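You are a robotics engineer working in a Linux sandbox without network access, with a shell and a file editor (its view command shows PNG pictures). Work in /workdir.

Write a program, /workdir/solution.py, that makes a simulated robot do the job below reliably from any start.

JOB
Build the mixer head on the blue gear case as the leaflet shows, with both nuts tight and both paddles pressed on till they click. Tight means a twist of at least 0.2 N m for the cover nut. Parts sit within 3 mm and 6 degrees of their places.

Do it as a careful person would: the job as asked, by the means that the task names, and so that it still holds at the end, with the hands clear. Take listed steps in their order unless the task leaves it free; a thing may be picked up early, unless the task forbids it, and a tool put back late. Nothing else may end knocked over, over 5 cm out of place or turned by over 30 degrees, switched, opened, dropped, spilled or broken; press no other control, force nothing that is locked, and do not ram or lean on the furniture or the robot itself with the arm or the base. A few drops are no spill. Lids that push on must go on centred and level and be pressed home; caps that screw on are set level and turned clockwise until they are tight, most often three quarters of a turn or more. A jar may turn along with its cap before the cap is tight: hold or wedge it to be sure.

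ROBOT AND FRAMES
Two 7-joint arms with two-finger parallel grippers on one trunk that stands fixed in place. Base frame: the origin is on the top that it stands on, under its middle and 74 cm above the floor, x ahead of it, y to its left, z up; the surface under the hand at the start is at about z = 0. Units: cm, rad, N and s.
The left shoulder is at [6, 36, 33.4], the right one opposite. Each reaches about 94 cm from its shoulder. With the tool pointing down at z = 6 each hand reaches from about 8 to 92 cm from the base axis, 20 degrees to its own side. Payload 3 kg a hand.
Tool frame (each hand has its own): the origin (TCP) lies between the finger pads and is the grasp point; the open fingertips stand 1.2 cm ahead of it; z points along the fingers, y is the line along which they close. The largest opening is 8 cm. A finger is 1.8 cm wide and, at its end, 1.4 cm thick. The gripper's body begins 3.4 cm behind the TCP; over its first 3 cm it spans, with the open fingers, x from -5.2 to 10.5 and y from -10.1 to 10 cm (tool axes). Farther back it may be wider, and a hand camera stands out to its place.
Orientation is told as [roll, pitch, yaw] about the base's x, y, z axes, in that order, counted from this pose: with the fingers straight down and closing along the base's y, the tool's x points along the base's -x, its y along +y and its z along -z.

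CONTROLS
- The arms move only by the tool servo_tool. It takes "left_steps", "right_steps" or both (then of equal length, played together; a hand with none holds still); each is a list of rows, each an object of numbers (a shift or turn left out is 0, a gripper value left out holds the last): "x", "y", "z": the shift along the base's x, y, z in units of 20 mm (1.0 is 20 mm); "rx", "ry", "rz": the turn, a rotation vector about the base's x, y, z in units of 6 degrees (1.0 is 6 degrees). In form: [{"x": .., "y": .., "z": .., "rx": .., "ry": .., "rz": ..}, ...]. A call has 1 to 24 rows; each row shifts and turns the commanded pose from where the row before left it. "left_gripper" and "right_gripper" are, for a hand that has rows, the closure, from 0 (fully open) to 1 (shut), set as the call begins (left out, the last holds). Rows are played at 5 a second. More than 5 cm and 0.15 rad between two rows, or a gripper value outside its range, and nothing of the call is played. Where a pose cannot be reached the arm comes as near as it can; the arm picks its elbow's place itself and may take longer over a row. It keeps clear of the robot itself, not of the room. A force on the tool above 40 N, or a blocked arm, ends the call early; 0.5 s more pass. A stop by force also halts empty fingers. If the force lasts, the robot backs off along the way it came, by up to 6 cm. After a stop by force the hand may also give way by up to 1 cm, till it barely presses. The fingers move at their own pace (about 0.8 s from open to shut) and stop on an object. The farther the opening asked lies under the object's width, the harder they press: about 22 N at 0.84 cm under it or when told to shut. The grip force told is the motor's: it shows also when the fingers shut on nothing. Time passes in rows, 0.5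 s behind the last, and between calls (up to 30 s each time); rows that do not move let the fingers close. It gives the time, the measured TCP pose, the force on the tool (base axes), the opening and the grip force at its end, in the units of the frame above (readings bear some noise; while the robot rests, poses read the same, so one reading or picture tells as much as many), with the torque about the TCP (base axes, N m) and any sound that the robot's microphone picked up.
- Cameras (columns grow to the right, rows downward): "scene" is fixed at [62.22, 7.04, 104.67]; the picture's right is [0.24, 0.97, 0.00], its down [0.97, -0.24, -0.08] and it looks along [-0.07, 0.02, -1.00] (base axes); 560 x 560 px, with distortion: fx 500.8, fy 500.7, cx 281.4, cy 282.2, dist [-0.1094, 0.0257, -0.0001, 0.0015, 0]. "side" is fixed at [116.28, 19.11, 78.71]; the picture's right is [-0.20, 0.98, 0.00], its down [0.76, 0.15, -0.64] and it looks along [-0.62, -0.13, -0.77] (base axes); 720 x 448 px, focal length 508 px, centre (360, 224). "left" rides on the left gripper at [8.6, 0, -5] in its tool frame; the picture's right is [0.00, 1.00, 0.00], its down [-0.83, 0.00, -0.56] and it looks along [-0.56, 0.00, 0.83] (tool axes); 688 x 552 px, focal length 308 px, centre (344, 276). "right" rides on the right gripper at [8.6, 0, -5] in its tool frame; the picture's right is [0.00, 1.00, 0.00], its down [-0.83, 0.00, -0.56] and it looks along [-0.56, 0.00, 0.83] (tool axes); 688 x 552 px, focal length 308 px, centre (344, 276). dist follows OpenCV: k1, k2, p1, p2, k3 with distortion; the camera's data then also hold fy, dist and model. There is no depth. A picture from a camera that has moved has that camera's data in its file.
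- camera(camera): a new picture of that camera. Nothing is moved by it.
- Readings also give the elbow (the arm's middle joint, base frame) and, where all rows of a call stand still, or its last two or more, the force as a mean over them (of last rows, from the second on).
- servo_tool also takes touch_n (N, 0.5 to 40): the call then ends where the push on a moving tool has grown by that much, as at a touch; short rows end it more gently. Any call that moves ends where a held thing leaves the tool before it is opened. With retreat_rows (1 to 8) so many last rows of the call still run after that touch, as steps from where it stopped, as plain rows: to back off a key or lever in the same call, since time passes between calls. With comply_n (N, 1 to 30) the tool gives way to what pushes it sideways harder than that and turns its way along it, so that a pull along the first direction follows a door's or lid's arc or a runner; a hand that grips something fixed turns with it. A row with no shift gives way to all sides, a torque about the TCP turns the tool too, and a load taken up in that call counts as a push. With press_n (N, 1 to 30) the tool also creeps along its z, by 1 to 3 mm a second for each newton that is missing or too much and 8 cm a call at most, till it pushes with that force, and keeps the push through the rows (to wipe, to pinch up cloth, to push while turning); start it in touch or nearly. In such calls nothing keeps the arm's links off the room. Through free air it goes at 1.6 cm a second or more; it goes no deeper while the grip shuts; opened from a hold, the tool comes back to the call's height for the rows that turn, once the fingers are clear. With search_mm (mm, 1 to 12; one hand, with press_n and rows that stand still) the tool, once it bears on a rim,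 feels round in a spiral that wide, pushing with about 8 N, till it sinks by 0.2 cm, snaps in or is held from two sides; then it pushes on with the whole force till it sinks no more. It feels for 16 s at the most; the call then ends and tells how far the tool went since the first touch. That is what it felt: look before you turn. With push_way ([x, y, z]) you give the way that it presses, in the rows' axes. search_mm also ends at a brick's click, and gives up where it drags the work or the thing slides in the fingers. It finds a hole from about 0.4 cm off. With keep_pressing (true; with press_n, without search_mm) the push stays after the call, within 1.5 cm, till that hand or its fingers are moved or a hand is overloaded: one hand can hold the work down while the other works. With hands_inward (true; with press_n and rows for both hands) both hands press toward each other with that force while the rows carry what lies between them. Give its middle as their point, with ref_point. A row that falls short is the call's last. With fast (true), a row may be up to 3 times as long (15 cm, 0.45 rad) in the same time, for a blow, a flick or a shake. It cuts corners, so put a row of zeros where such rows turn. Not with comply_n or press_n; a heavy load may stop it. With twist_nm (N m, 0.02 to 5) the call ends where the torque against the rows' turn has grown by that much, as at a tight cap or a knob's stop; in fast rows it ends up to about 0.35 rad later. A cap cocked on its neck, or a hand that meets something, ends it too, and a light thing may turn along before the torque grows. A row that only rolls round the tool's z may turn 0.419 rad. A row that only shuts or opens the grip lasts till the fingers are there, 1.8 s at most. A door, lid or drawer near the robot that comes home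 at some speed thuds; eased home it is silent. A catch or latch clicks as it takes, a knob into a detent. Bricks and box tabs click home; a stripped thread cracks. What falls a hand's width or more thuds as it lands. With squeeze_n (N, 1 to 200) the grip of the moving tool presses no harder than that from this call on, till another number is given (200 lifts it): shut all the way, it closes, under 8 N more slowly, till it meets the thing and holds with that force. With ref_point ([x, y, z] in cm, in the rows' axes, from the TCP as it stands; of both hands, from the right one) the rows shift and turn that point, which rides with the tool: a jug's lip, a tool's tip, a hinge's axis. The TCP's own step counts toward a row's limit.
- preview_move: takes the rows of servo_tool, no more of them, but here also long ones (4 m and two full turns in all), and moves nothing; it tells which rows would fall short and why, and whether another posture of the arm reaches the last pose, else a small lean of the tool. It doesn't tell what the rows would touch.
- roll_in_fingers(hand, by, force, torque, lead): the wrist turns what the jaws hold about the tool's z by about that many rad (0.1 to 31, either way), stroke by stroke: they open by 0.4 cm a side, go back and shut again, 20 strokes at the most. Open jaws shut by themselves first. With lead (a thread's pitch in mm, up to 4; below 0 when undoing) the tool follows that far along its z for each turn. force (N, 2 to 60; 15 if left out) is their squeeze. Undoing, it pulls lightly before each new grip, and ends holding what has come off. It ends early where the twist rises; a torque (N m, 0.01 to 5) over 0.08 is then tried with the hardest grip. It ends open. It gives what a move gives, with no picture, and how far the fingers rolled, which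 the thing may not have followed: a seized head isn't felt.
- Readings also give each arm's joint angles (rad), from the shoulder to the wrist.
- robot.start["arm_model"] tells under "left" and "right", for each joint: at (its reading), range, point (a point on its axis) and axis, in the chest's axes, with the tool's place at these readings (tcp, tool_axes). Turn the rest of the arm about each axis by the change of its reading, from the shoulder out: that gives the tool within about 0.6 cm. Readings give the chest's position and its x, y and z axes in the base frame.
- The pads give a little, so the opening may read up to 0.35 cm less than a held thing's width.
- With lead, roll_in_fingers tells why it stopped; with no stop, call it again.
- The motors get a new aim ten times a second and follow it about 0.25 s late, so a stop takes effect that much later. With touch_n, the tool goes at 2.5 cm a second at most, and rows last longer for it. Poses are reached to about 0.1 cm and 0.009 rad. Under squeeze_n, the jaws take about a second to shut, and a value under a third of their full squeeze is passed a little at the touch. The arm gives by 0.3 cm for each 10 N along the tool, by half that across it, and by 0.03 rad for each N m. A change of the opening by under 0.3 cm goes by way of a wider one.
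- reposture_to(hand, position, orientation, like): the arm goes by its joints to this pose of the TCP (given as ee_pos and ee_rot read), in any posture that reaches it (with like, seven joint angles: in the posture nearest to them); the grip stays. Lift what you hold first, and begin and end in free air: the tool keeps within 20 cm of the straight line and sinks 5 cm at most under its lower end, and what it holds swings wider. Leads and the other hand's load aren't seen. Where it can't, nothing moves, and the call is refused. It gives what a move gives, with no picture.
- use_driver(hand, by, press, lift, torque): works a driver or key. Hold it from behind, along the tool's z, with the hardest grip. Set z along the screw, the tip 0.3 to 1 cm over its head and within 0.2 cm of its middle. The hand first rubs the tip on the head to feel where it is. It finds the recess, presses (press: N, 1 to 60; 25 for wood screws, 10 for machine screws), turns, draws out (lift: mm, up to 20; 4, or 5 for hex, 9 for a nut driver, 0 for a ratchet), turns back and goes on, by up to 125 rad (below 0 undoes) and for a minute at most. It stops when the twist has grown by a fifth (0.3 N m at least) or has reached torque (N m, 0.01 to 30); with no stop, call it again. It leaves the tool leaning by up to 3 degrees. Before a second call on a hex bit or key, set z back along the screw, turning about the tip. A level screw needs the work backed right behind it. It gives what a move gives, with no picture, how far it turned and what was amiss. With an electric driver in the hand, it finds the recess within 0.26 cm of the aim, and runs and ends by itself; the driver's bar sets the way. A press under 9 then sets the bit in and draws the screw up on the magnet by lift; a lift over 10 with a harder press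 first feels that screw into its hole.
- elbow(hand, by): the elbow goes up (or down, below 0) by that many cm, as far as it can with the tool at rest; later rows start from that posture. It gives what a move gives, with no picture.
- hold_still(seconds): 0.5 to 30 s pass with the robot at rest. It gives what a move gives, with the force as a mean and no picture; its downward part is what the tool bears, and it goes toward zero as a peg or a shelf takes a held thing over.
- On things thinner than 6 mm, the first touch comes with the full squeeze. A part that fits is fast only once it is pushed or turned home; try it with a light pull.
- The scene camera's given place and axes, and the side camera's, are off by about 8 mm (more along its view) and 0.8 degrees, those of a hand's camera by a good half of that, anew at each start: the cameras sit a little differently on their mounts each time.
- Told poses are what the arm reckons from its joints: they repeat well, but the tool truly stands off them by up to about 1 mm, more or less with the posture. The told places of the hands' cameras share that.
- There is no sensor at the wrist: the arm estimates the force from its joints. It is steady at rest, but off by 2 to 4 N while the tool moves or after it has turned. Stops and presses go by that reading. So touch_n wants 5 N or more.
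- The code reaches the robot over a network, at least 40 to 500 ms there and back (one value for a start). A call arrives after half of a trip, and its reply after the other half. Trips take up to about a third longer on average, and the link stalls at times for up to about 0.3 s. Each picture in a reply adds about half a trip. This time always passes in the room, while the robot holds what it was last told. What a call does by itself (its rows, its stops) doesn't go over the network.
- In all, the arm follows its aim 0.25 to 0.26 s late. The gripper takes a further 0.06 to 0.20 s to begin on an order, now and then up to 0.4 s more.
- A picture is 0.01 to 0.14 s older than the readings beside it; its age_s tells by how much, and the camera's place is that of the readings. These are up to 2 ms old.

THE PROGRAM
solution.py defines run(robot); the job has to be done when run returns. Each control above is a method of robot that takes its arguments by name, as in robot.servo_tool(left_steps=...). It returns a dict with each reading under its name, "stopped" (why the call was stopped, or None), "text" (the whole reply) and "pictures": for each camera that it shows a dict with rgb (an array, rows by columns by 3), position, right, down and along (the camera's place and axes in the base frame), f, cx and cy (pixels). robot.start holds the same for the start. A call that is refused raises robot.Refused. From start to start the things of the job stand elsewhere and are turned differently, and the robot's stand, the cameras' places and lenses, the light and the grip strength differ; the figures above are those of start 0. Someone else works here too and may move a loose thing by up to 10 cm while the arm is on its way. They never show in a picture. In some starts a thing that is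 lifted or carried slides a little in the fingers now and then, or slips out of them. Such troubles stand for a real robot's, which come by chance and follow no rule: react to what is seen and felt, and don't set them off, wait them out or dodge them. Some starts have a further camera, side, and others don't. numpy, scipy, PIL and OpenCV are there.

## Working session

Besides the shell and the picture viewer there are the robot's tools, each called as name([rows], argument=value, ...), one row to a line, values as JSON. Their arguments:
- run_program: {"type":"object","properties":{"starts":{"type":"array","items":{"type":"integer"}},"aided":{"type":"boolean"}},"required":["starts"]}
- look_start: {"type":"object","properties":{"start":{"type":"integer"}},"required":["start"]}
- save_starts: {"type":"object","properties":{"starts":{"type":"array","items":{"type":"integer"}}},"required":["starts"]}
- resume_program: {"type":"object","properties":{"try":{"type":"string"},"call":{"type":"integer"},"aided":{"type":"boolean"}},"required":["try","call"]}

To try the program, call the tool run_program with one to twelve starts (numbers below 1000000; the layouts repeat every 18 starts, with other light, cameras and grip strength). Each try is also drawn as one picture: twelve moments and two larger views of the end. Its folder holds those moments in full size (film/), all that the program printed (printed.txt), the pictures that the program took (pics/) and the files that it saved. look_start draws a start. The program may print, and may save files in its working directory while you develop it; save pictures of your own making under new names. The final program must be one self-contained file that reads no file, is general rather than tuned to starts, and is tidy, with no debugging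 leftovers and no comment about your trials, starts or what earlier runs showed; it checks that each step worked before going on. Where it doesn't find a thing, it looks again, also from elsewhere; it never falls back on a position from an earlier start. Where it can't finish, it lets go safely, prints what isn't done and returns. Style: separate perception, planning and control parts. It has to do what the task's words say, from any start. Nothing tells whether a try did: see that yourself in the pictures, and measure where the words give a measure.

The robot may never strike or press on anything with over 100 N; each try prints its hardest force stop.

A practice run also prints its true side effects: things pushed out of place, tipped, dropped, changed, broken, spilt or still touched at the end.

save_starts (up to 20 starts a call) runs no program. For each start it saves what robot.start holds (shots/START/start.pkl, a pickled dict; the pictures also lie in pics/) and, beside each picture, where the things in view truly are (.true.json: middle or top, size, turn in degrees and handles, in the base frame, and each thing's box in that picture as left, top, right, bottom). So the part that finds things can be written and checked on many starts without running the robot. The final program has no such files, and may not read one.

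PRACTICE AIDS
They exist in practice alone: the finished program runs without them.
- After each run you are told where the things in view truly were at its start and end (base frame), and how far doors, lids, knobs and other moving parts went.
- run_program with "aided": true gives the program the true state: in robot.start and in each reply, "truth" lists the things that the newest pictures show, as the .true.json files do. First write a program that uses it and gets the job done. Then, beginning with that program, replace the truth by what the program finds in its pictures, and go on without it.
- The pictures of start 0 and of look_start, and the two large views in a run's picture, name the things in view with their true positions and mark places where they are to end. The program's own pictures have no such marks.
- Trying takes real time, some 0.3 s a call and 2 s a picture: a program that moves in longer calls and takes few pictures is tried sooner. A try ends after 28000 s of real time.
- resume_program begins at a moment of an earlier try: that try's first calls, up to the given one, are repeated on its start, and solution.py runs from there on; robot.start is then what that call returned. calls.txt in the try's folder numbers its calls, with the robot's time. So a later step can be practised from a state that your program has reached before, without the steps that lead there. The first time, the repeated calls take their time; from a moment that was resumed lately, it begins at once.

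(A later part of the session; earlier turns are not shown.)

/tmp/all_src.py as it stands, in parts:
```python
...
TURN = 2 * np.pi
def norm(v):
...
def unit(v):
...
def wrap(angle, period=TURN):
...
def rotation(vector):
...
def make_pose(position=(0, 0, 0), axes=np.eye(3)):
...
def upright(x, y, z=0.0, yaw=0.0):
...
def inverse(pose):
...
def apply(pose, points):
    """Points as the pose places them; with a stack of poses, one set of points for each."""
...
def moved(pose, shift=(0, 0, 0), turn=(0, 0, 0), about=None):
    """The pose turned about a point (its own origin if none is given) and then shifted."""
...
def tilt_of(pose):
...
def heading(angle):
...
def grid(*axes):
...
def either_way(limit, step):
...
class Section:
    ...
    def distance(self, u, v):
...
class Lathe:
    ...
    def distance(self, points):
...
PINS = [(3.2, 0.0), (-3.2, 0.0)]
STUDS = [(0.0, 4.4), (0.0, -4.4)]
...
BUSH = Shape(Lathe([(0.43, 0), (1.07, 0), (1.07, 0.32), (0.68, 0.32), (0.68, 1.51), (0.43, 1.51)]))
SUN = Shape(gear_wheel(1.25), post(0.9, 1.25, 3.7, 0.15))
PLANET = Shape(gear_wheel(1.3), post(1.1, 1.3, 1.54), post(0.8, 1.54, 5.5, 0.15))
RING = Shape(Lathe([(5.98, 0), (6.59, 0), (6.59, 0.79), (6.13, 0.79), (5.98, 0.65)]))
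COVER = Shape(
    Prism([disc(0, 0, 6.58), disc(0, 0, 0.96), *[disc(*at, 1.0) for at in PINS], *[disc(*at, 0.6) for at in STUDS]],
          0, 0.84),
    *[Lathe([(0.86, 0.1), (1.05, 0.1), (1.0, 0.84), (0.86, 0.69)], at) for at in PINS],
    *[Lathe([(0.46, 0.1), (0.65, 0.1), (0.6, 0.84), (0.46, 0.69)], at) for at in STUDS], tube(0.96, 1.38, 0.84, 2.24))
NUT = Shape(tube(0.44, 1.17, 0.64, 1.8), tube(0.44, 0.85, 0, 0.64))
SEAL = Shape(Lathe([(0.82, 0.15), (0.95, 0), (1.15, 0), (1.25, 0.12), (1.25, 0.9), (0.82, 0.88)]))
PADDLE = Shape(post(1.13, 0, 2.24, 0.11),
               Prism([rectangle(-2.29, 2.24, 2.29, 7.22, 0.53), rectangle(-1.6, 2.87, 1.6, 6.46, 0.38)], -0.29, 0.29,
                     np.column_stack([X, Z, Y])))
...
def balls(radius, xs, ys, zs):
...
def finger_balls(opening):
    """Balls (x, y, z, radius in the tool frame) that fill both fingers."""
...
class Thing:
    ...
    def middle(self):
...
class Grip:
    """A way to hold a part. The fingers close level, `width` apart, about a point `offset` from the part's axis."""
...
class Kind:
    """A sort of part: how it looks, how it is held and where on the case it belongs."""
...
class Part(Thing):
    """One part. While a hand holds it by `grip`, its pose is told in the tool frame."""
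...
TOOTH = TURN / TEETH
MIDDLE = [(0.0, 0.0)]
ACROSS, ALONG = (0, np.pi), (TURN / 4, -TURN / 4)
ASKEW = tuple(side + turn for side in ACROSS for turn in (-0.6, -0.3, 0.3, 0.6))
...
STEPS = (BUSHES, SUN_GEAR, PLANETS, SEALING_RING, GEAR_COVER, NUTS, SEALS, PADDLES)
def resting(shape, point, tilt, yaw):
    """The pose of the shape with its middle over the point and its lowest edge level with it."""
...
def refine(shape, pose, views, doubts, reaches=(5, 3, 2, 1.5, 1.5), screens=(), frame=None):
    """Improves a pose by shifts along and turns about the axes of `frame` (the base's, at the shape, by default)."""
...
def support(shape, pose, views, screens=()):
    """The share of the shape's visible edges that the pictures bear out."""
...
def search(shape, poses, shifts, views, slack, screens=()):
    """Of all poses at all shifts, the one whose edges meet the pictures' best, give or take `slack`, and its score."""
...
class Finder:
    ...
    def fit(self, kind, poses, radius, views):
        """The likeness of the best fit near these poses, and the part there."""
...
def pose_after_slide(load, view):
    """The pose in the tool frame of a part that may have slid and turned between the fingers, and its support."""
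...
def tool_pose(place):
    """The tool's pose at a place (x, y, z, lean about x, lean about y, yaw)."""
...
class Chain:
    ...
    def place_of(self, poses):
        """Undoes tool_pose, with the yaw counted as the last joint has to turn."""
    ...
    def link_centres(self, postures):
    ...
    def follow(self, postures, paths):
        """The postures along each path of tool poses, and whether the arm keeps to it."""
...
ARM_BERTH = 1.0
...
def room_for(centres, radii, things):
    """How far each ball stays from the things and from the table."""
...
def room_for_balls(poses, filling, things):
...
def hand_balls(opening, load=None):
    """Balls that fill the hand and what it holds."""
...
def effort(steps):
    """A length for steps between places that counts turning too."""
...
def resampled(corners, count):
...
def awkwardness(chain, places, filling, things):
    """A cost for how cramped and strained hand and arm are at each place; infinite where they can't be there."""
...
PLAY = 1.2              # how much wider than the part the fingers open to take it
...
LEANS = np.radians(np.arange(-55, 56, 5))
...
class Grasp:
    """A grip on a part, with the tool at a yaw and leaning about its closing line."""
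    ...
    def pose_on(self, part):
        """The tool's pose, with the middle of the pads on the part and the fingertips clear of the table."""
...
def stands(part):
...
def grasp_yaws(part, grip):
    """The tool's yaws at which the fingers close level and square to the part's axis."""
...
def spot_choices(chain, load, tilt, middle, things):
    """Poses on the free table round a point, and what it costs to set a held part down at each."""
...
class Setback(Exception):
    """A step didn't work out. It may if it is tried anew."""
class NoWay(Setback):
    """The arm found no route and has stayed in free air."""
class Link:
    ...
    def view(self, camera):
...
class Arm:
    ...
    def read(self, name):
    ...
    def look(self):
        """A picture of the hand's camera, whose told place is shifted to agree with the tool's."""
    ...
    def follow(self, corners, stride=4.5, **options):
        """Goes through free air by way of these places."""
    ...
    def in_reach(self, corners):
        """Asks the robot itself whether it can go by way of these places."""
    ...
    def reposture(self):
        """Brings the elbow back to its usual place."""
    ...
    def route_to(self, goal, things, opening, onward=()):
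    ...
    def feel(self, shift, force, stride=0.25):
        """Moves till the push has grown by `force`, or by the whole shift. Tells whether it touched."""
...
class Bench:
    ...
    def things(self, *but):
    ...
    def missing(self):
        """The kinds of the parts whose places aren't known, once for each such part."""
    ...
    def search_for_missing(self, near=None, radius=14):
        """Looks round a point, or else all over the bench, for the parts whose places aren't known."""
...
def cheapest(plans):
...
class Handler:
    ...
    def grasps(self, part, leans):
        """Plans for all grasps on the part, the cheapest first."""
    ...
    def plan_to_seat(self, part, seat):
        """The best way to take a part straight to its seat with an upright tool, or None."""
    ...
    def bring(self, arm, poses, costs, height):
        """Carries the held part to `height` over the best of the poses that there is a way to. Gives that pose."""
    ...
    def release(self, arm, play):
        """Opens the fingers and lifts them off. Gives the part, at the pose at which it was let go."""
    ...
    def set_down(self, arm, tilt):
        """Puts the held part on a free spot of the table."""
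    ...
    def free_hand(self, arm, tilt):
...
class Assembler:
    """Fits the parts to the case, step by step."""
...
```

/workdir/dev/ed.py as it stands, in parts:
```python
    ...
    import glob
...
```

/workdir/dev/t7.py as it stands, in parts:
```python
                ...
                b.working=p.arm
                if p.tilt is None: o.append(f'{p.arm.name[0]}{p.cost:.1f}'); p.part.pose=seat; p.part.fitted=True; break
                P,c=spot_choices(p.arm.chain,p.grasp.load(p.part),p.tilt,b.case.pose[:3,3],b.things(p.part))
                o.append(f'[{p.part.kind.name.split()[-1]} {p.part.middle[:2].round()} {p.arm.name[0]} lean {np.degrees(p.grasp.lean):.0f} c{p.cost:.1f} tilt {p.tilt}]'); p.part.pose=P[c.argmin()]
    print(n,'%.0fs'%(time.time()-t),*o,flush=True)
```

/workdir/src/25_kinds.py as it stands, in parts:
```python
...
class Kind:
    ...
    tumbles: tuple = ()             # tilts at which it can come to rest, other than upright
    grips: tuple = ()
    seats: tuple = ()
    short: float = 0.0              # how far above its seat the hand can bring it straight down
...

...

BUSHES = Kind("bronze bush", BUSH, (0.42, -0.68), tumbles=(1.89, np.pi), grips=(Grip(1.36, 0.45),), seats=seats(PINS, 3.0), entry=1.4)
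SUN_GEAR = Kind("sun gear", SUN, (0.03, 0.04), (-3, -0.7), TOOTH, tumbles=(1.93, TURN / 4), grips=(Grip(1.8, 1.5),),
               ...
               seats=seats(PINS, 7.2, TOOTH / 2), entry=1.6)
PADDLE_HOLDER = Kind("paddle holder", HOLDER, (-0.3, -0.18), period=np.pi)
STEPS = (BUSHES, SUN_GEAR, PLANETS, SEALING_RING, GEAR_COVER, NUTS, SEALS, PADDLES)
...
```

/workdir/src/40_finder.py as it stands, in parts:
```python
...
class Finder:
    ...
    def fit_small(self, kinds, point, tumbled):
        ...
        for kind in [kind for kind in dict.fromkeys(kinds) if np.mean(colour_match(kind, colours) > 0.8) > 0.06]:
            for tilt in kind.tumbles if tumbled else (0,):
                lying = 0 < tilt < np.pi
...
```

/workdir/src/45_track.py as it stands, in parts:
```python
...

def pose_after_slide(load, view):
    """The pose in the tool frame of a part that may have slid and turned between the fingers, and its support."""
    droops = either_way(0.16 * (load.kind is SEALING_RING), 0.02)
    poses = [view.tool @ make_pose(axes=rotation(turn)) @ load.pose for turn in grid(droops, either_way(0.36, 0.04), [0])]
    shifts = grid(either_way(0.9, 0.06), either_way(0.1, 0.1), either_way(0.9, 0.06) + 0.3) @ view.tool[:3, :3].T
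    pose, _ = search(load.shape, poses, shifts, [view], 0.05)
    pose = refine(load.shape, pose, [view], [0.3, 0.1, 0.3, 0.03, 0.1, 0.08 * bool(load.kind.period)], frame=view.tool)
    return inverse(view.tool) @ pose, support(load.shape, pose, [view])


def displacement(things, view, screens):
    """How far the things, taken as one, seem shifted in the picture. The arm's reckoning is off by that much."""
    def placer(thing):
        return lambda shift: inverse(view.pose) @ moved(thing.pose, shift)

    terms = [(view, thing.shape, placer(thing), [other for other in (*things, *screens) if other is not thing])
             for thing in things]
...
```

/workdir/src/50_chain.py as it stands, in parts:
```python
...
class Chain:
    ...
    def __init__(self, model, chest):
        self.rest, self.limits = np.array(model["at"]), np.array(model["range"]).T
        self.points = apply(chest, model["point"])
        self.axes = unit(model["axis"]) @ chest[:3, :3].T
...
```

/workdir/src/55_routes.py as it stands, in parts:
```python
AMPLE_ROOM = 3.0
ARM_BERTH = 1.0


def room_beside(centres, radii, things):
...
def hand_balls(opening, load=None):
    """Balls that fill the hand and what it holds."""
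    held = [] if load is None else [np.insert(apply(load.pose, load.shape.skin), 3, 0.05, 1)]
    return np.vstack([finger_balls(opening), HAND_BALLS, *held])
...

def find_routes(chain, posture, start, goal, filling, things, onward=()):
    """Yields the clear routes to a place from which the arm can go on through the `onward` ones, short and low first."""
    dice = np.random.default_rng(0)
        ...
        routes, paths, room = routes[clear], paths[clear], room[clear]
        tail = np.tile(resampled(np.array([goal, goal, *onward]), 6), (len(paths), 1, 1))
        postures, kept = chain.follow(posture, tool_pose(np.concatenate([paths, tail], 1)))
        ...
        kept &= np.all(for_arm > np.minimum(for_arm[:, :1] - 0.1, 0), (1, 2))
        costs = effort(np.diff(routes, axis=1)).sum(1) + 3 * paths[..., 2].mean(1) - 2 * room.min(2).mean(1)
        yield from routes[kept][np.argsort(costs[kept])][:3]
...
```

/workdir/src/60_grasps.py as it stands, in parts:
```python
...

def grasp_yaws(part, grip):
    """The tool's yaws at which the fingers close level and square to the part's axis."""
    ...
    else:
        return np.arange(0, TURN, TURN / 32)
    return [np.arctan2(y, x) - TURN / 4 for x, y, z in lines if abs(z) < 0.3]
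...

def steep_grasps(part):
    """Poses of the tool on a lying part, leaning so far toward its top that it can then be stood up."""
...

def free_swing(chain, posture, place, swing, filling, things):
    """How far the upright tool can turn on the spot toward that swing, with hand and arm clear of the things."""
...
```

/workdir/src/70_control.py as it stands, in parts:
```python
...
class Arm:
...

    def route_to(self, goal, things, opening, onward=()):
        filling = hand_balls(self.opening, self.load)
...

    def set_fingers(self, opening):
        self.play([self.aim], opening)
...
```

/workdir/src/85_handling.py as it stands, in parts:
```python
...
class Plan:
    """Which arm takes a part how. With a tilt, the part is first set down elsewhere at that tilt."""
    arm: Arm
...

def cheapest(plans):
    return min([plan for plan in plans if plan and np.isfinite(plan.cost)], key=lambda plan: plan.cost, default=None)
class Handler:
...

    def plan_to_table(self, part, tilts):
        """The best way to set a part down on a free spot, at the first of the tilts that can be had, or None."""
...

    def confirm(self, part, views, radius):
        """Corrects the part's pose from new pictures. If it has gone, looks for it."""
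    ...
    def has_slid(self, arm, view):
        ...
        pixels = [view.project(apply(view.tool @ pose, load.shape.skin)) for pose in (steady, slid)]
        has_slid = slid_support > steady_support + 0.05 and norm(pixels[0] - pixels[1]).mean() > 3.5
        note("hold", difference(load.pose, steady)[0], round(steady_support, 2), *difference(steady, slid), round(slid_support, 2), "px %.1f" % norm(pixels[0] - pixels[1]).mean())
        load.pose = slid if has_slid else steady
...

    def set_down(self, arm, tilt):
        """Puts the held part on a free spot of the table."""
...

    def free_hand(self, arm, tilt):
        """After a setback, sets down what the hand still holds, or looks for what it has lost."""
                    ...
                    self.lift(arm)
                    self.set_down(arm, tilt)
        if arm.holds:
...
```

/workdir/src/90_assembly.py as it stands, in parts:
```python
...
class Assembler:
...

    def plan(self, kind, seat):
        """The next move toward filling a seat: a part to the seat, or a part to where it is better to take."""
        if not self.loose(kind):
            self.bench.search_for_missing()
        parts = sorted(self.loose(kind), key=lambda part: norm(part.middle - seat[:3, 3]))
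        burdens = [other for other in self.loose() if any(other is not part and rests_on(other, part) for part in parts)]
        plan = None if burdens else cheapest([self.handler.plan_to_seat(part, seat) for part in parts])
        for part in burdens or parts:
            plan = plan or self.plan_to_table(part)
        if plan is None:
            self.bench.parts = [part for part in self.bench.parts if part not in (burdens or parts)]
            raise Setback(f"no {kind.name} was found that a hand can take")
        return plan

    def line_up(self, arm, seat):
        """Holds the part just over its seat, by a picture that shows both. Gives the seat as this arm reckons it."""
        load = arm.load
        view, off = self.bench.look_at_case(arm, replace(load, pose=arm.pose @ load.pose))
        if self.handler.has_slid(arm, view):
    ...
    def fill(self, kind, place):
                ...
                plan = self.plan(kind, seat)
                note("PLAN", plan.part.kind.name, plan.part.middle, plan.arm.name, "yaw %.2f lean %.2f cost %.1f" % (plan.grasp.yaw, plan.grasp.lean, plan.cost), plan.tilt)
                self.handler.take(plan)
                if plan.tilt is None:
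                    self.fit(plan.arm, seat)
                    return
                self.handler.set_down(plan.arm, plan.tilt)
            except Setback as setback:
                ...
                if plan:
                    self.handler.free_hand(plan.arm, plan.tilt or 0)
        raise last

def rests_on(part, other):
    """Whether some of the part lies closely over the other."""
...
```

```bash
cd /workdir && export OMP_NUM_THREADS=1 && cp -r src src_draft2 && python3 - <<'E'
exec(open('dev/ed.py').read())
# kinds
sub('25',"""    grips: tuple = ()
""","""    teeter: float = 0.1             # the tilt from which it surely tips back onto its foot
    grips: tuple = ()
""")
between('25','BUSHES = Kind','PADDLE_HOLDER =','''BUSHES = Kind("bronze bush", BUSH, (0.42, -0.68), tumbles=(1.89, np.pi), teeter=0.65,
              grips=(Grip(1.36, 0.45),), seats=seats(PINS, 3.0), entry=1.4)
SUN_GEAR = Kind("sun gear", SUN, (0.03, 0.04), (-3, -0.7), TOOTH, tumbles=(1.93,), teeter=0.65,
                grips=(Grip(1.8, 1.5),), seats=seats(MIDDLE, 3.3), entry=1.6)
PLANETS = Kind("planet gear", PLANET, (0.04, 0), (-0.8, 3), TOOTH, tumbles=(1.8,), teeter=0.5,
               grips=(Grip(1.6, 2.2), Grip(1.6, 3.6)), seats=seats(PINS, 3.3, TOOTH / 2), entry=1.25)
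SEALING_RING = Kind("sealing ring", RING, (0.08, -0.05), teeter=0.2,
                    grips=(Grip(0.6, 0.25, offset=6.285),), seats=seats(MIDDLE, 4.2), entry=0.8, short=0.55)
GEAR_COVER = Kind("gear cover", COVER, (0.06, 0), period=np.pi, teeter=0.2,
                  grips=(Grip(2.8, 1.0),), seats=seats(MIDDLE, 5.0), entry=3.8)
NUTS = Kind("cover nut", NUT, (0.24, -0.77), tumbles=(TURN / 4, np.pi), teeter=0.5,
            grips=(Grip(2.3, 0.7),), seats=seats(STUDS, 5.84), entry=0.96, short=0.7)
SEALS = Kind("shaft seal", SEAL, (0.6, -0.19), tumbles=(TURN / 4,), teeter=0.8,
             grips=(Grip(2.45, 0.15),), seats=seats(PINS, 5.84), entry=2.96)
PADDLES = Kind("mixing paddle", PADDLE, (0.03, -0.05), period=np.pi, tumbles=(1.73,),
               grips=(Grip(0.58, 5.7, ACROSS), Grip(4.58, 4.3, ALONG, for_fitting=False),
                      Grip(0.58, 5.7, ASKEW, for_fitting=False, askew=2.0), Grip(2.26, 0.0, for_fitting=False)),
               seats=seats(PINS, 7.2, TOOTH / 2), entry=1.6)
''')
sub('40',"for tilt in kind.tumbles if tumbled else (0,):","for tilt in {*kind.tumbles, TURN / 4} if tumbled and kind.tumbles else () if tumbled else (0,):")
# wrist singularity
sub('50',"""        self.points = apply(chest""","""        self.limits[0, 5] = 0.15      # short of the straight wrist, where the arm would flip over
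        self.points = apply(chest""")
# routes
sub('55',"ARM_BERTH = 1.0\n","ARM_BERTH = 1.0\nLOAD_BERTH = 0.95       # room for a carried part to slide in\n")
sub('55',"3, 0.05, 1)]","3, LOAD_BERTH, 1)]")
between('55',"        tail = np.tile","        costs = effort(np.diff","""        kept = np.ones(len(paths), bool) if posture is None else arm_gets_through(chain, posture, paths, onward, things)
""")
sub('55',"def find_routes(",'''def arm_gets_through(chain, posture, paths, onward, things):
    """For each path of places, whether the arm can follow it and go on through the `onward` places."""
    tail = np.tile(resampled(np.array([paths[0, -1], paths[0, -1], *onward]), 6), (len(paths), 1, 1))
    postures, kept = chain.follow(posture, tool_pose(np.concatenate([paths, tail], 1)))
    room = room_for(chain.link_centres(postures), chain.balls[:, 3] + ARM_BERTH, things)
    return kept & np.all(room > np.minimum(room[:, :1] - 0.1, 0), (1, 2))


def find_routes(''')
sub('55','''    """Yields the clear routes to a place from which the arm can go on through the `onward` ones, short and low first."""''',
'''    """Yields routes that are clear for the hand, and for the arm if its posture is given; short and low ones first."""''')
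between('70',"    def route_to","    def set_fingers",'''    def route_to(self, goal, things, opening=None, onward=(), by_model=True):
        filling = hand_balls(self.opening, self.load)
        if opening is not None:
            filling = np.vstack([filling, finger_balls(opening)])
        posture = self.read("joint angles") if by_model else None
        routes = find_routes(self.chain, posture, self.place, goal, filling, things, onward)
        return next((list(route[1:]) for route in routes if self.in_reach([*route[1:], *onward])), None)

    def travel(self, goal, things, onward=(), opening=None):
        """Goes round the things to a place, in a posture from which it can go on through the `onward` places."""
        stride = 4.5 if self.load is None else 3.0
        route = self.route_to(goal, things, opening, onward)
        if not route:
            bearing = (self.chain.bearing(self.place) + self.chain.bearing(goal)) / 2
            open_air = np.r_[self.chain.shoulder + 50 * heading(np.clip(bearing, -0.8, 0.8)) + 6 * Z, 0, 0,
                             bearing + self.chain.middle_yaw]
            detour = self.route_to(open_air, things) or self.route_to(open_air, things, by_model=False)
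            if detour:
                self.follow(detour, stride)
                self.reposture()
                route = self.route_to(goal, things, opening, onward)
        if not route:
            raise NoWay(f"the {self.name} arm finds no way to {np.round(goal[:3])}")
        self.follow(route, stride, opening=opening)

''')
# spots
between('60',"def steep_grasps","def free_swing",'''def next_grasps(part):
    """Poses of the tool from which a part can be fitted if it stands, and else be turned toward standing."""
    grips, leans = (part.kind.grips[:1], [0]) if stands(part) else (part.kind.grips[:2], [-0.7, 0.7])
    poses = [Grasp(grip, yaw, lean).pose_on(part) for grip in grips for yaw in grasp_yaws(part, grip, 8) for lean in leans]
    return [pose for pose in poses if pose[:2, 2] @ part.pose[:2, 2] < 0.01]


def resting_tilt(kind, tilt):
    """The tilt into which a part tips when it is let go on the table."""
    return 0 if tilt <= kind.teeter else min(kind.tumbles or [0], key=lambda tumble: abs(tumble - tilt))


def at_rest(kind, pose):
    skin, tilt = apply(pose, kind.shape.skin), tilt_of(pose)
    turn = (tilt - resting_tilt(kind, tilt)) * unit(np.cross(pose[:3, 2], Z))
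    return moved(pose, turn=turn, about=skin[skin[:, 2].argmin()])


class Spots:
    """The best free spots of the table round a point, as places to set down a part of one kind."""
    YAWS = np.arange(0, TURN, TURN / 12)

    def __init__(self, kind, middle, chains, things):
        self.kind, self.chains, self.things = kind, chains, things
        self.regrip_costs = lru_cache(None)(self.regrip_costs)
        points = middle + grid(either_way(32, 4), either_way(32, 4), [0])
        free = np.min([thing.distance(points + Z) - 2 * thing.berth for thing in things], 0)
        free -= np.ptp(kind.shape.box, axis=0).max() / 2
        usable = (free > 1.2) & (norm(points - middle) < 33) & (points[:, 0] > 18)
        self.points = points[usable]
        drawbacks = np.maximum(0, 5 - free[usable]) ** 2 / 3 + norm(self.points - middle) / 15
        best = np.argsort(drawbacks + np.minimum(self.regrip_costs(0, 0), self.regrip_costs(0, TURN / 4)))[:40]
        self.points, self.drawbacks = self.points[best], drawbacks[best]
        self.regrip_costs.cache_clear()

    def costs(self, chain, tools, width):
        """For each pose of the tool, told from a spot, its cost at each spot."""
        poses = make_pose(self.points + 0.1 * Z) @ np.array(tools)[:, None]
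        costs = awkwardness(chain, chain.place_of(poses.reshape(-1, 4, 4)), hand_balls(width + PLAY), self.things)
        return costs.reshape(len(tools), len(self.points))

    def regrip_costs(self, tilt, yaw):
        """For each spot, what it costs to take up again a part that rests there."""
        part = Part(self.kind.shape, resting(self.kind.shape, np.zeros(3), tilt, yaw), kind=self.kind)
        return np.min([self.costs(chain, next_grasps(part), self.kind.grips[0].width) for chain in self.chains], (0, 1))

    def drawback(self, tilt):
        rest = resting_tilt(self.kind, tilt)
        return 15 * rest + 10 * abs(tilt - rest) + 20 * (abs(tilt - rest) > self.kind.teeter)

    def choices(self, chain, load):
        """Poses at which to let a held part go, and the cost of each."""
        roll, filling = np.arctan2(load.pose[1, 1], load.pose[1, 0]), hand_balls(load.grip.width + PLAY)
        poses, costs = [make_pose([Z])], [np.array([np.inf])]
        tilts = sorted([*np.arange(0, np.pi, 0.15), *self.kind.tumbles], key=self.drawback)
        for tilt, spin in itertools.product(tilts, (-roll, np.pi - roll)):
            stances = np.array([resting(load.shape, np.zeros(3), tilt, yaw) for yaw in self.YAWS]) @ upright(0, 0, 0, spin)
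            tools, rest = stances @ inverse(load.pose), resting_tilt(self.kind, tilt)
            if self.drawback(tilt) < np.concatenate(costs).min() and room_for_balls(tools[0], filling, []).min() > -0.05:
                yaws = self.YAWS if rest else wrap(self.YAWS + spin, np.pi).round(1) * (self.kind is PADDLES)
                later = np.array([self.regrip_costs(rest, yaw) for yaw in yaws])
                poses.append((make_pose(self.points) @ stances[:, None]).reshape(-1, 4, 4))
                costs.append(np.ravel(self.costs(chain, tools, load.grip.width) + 1.5 * np.minimum(later, 30)
                                      + self.drawbacks + self.drawback(tilt)))
        return np.concatenate(poses), np.concatenate(costs)


''')
sub('60',"def grasp_yaws(part, grip):","def grasp_yaws(part, grip, count=32):")
sub('60',"return np.arange(0, TURN, TURN / 32)","return np.arange(count) * TURN / count")
# handling
between('85','    """Which arm takes','def cheapest','''    """Which arm takes a part how, and whether it goes to its seat or first to a better spot of the table."""
    arm: Arm
    part: Part
    grasp: Grasp
    cost: float
    to_seat: bool = True


''')
between('85',"    def plan_to_table","    def confirm",'''    def spots(self, part):
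        bench = self.bench
        return Spots(part.kind, bench.case.pose[:3, 3], [arm.chain for arm in bench.able], bench.things(part))

    def plan_to_table(self, part):
        """The best way to stand a part up on a free spot, or to come nearer to that, or None."""
        spots, best, tried = self.spots(part), None, set()
        for plan in self.grasps(part, LEANS):
            load = plan.grasp.load(part)
            key = plan.arm.name, load.grip, round(np.arctan2(load.pose[0, 2], -load.pose[2, 2]) / 0.05)
            if key not in tried and plan.cost < (best.cost if best else np.inf):
                tried.add(key)
                cost = plan.cost + spots.choices(plan.arm.chain, load)[1].min()
                best = cheapest([best, replace(plan, cost=cost, to_seat=False)])
        return best

''')
between('85',"        has_slid = slid_support","        note(\"hold\"",'''        gain = slid_support - steady_support
        has_slid = steady_support < 0.3 or gain > (0.05 if norm(pixels[0] - pixels[1]).mean() > 3.5 else 0.15)
''')
between('85',"    def set_down","    def free_hand",'''    def set_down(self, arm):
        """Puts the held part on a free spot of the table, upright if that can be done."""
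        load, spots = arm.load, self.spots(arm.load)
        for _ in range(3):
            spot = self.bring(arm, *spots.choices(arm.chain, load), 1.4)
            tool = spot @ inverse(load.pose)
            if not self.has_slid(arm, arm.look()):
                break
        arm.feel((tool[2, 3] - 0.1 - arm.aim[2, 3]) * Z, 7, 0.15)
        self.release(arm, PLAY).pose = at_rest(load.kind, spot)

''')
sub('85',"def free_hand(self, arm, tilt):","def free_hand(self, arm):")
sub('85',"self.set_down(arm, tilt)","self.set_down(arm)")
between('45',"def pose_after_slide","def displacement",'''def pose_after_slide(load, view):
    """The pose in the tool frame of a part that may have slid and turned between the fingers, and its support."""
    fits = []
    for swing, slide, coarseness in ((0.36, 0.9, 1), (np.pi, 1.4, 2)):
        droops, step = either_way(0.16 * (load.kind is SEALING_RING), 0.02 * coarseness), 0.06 * coarseness
        turns = grid(droops, either_way(swing, 0.04 * coarseness), [0])
        shifts = grid(either_way(slide, step), either_way(0.1, 0.1), either_way(slide, step) + 0.3) @ view.tool[:3, :3].T
        pose, _ = search(load.shape, view.tool @ make_pose(axes=rotation(turns)) @ load.pose, shifts, [view], 0.8 * step)
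        pose = refine(load.shape, pose, [view], [0.3, 0.1, 0.3, 0.03, 0.1, 0.08 * bool(load.kind.period)], frame=view.tool)
        fits.append((inverse(view.tool) @ pose, support(load.shape, pose, [view])))
        if fits[-1][1] > 0.45:
            break
    return max(fits, key=lambda fit: fit[1])


''')
between('90',"    def plan_to_table","    def line_up",'''    def plan(self, kind, seat):
        """The next move toward filling a seat: a part to the seat, or a part out of the way or to a better spot."""
        bench, handler = self.bench, self.handler
        if kind in bench.missing():
            bench.search_for_missing()
        parts = sorted(self.loose(kind), key=lambda part: norm(part.middle - seat[:3, 3]))
        strays = [part for part in self.loose() if lies_on_case(part, bench.case)]
        burdens = [other for other in self.loose() if any(other is not part and rests_on(other, part) for part in parts)]
        parts = strays or burdens or parts
        plan = cheapest([handler.plan_to_seat(part, seat) for part in parts if part.kind is kind and len(strays) < 2])
        for part in parts:
            plan = plan or handler.plan_to_table(part)
        if plan is None:
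            bench.parts = [part for part in bench.parts if part not in parts]
            raise Setback(f"no {kind.name} was found that a hand can take")
        return plan

''')
sub('90',"plan.cost), plan.tilt)","plan.cost), 'seat' if plan.to_seat else round(tilt_of(plan.part.pose), 2))")
sub('90',"if plan.tilt is None:","if plan.to_seat:")
sub('90',"set_down(plan.arm, plan.tilt)","set_down(plan.arm)")
sub('90',"free_hand(plan.arm, plan.tilt or 0)","free_hand(plan.arm)")
sub('90',"def rests_on(",'''def lies_on_case(part, case):
    skin = apply(inverse(case.pose) @ part.pose, part.shape.skin)
    return np.any((norm(skin[:, :2]) < 7) & (skin[:, 2] > 3))


def rests_on(''')
s=open('dev/t7.py').read()
s=s.replace("if p.tilt is None:","if p.to_seat:").replace("P,c=spot_choices(p.arm.chain,p.grasp.load(p.part),p.tilt,b.case.pose[:3,3],b.things(p.part))","P,c=A.handler.spots(p.part).choices(p.arm.chain,p.grasp.load(p.part)); P=P[c.argmin()]")
s=s.replace("tilt {p.tilt}]'); p.part.pose=P[c.argmin()]","tilt {tilt_of(P):.2f} to {P[:2,3].round()}]'); p.part.pose=at_rest(p.part.kind,P)")
open('dev/t7.py','w').write(s)
E
cat > dev/t8.py <<'E'
__name__='x'
exec(open('/workdir/dev/t7.py').read())
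# tumbled parts, planned to upright
dice=np.random.default_rng(int(sys.argv[1]))
for k in STEPS:
  for tilt in k.tumbles:
    b=fake(int(sys.argv[1])); A=Assembler(b); p=A.loose(k)[0]; p.pose=resting(k.shape,p.middle*(1,1,0),tilt,dice.uniform(0,6.3)); o=[]; t=time.time()
    for i in range(5):
        pl=A.handler.plan_to_table(p)
        if pl is None: o.append('**NONE %s'%p.middle.round()); break
        P,c=A.handler.spots(p).choices(pl.arm.chain,pl.grasp.load(p)); P=P[c.argmin()]
        o.append(f'[{p.middle[:2].round()} {pl.arm.name[0]} w{pl.grasp.grip.width} lean {np.degrees(pl.grasp.lean):.0f} c{pl.grasp.cost:.1f}/{pl.cost:.1f} tilt {tilt_of(P):.2f}]'); p.pose=at_rest(k,P)
        if stands(p): o.append('seat %s'%(A.handler.plan_to_seat(p,b.case.pose@k.seats[0]) is not None)); break
    print(k.name,round(tilt,2),'%.0fs'%(time.time()-t),*o,flush=True)
E
(python3 dev/t7.py 4 3 > /tmp/o1 & python3 dev/t8.py 0 > /tmp/o2; wait); cat /tmp/o1 /tmp/o2
```

```text
4 37s r4.4 r4.6 [gear [81.  3.] l lean 20 c2.5 tilt 0.00 to [59. 14.]] l0.4 l0.2 [gear [93. 18.] l lean 40 c8.6 tilt 0.00 to [59. 14.]] l0.2 [ring [ 84. -27.] r lean 10 c6.9 tilt 0.00 to [63. 18.]] r4.3 l2.9 l4.3 [nut [28. -1.] l lean 15 c1.4 tilt 0.00 to [63. 14.]] l1.2 r5.1 l6.6 r1.6 [paddle [16. 11.] r lean -20 c2.6 tilt 0.00 to [47. 14.]] r0.0
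3 49s l4.8 l4.5 [gear [11. 10.] l lean -25 c3.0 tilt 0.00 to [ 38. -33.]] l0.8 l3.1 r4.1 r5.7 [paddle [ 57. -28.] r lean 10 c30.4 tilt 1.73 to [31. -0.]] l4.3 r7.6 r3.4 l6.6 l9.5 r1.4 [paddle [30.  3.] r lean 50 c11.3 tilt 0.00 to [ 58. -25.]] r0.0
bronze bush 1.89 8s [[68. 18.] l w1.36 lean -15 c5.1/17.5 tilt 0.60] seat True
bronze bush 3.14 23s [[68. 18.] r w1.36 lean -20 c1.0/34.4 tilt 2.10] [[39. 22.] r w1.36 lean -25 c2.3/11.0 tilt 0.60] seat True
sun gear 1.93 10s [[57. 17.] l w1.8 lean 40 c4.4/13.9 tilt 0.60] seat True
planet gear 1.8 10s [[81. 17.] l w1.6 lean 0 c3.9/12.6 tilt 0.45] seat True
cover nut 1.57 11s [[ 31. -18.] l w2.3 lean -10 c2.8/11.4 tilt 0.45] seat True
cover nut 3.14 24s [[ 31. -18.] l w2.3 lean -20 c0.6/31.5 tilt 1.95] [[43. 19.] l w2.3 lean 40 c2.5/9.2 tilt 0.45] seat True
shaft seal 1.57 0s **NONE [ 54. -18.   1.]
mixing paddle 1.73 14s [[25. 14.] r w4.58 lean -15 c5.1/12.0 tilt 0.00] seat True
```

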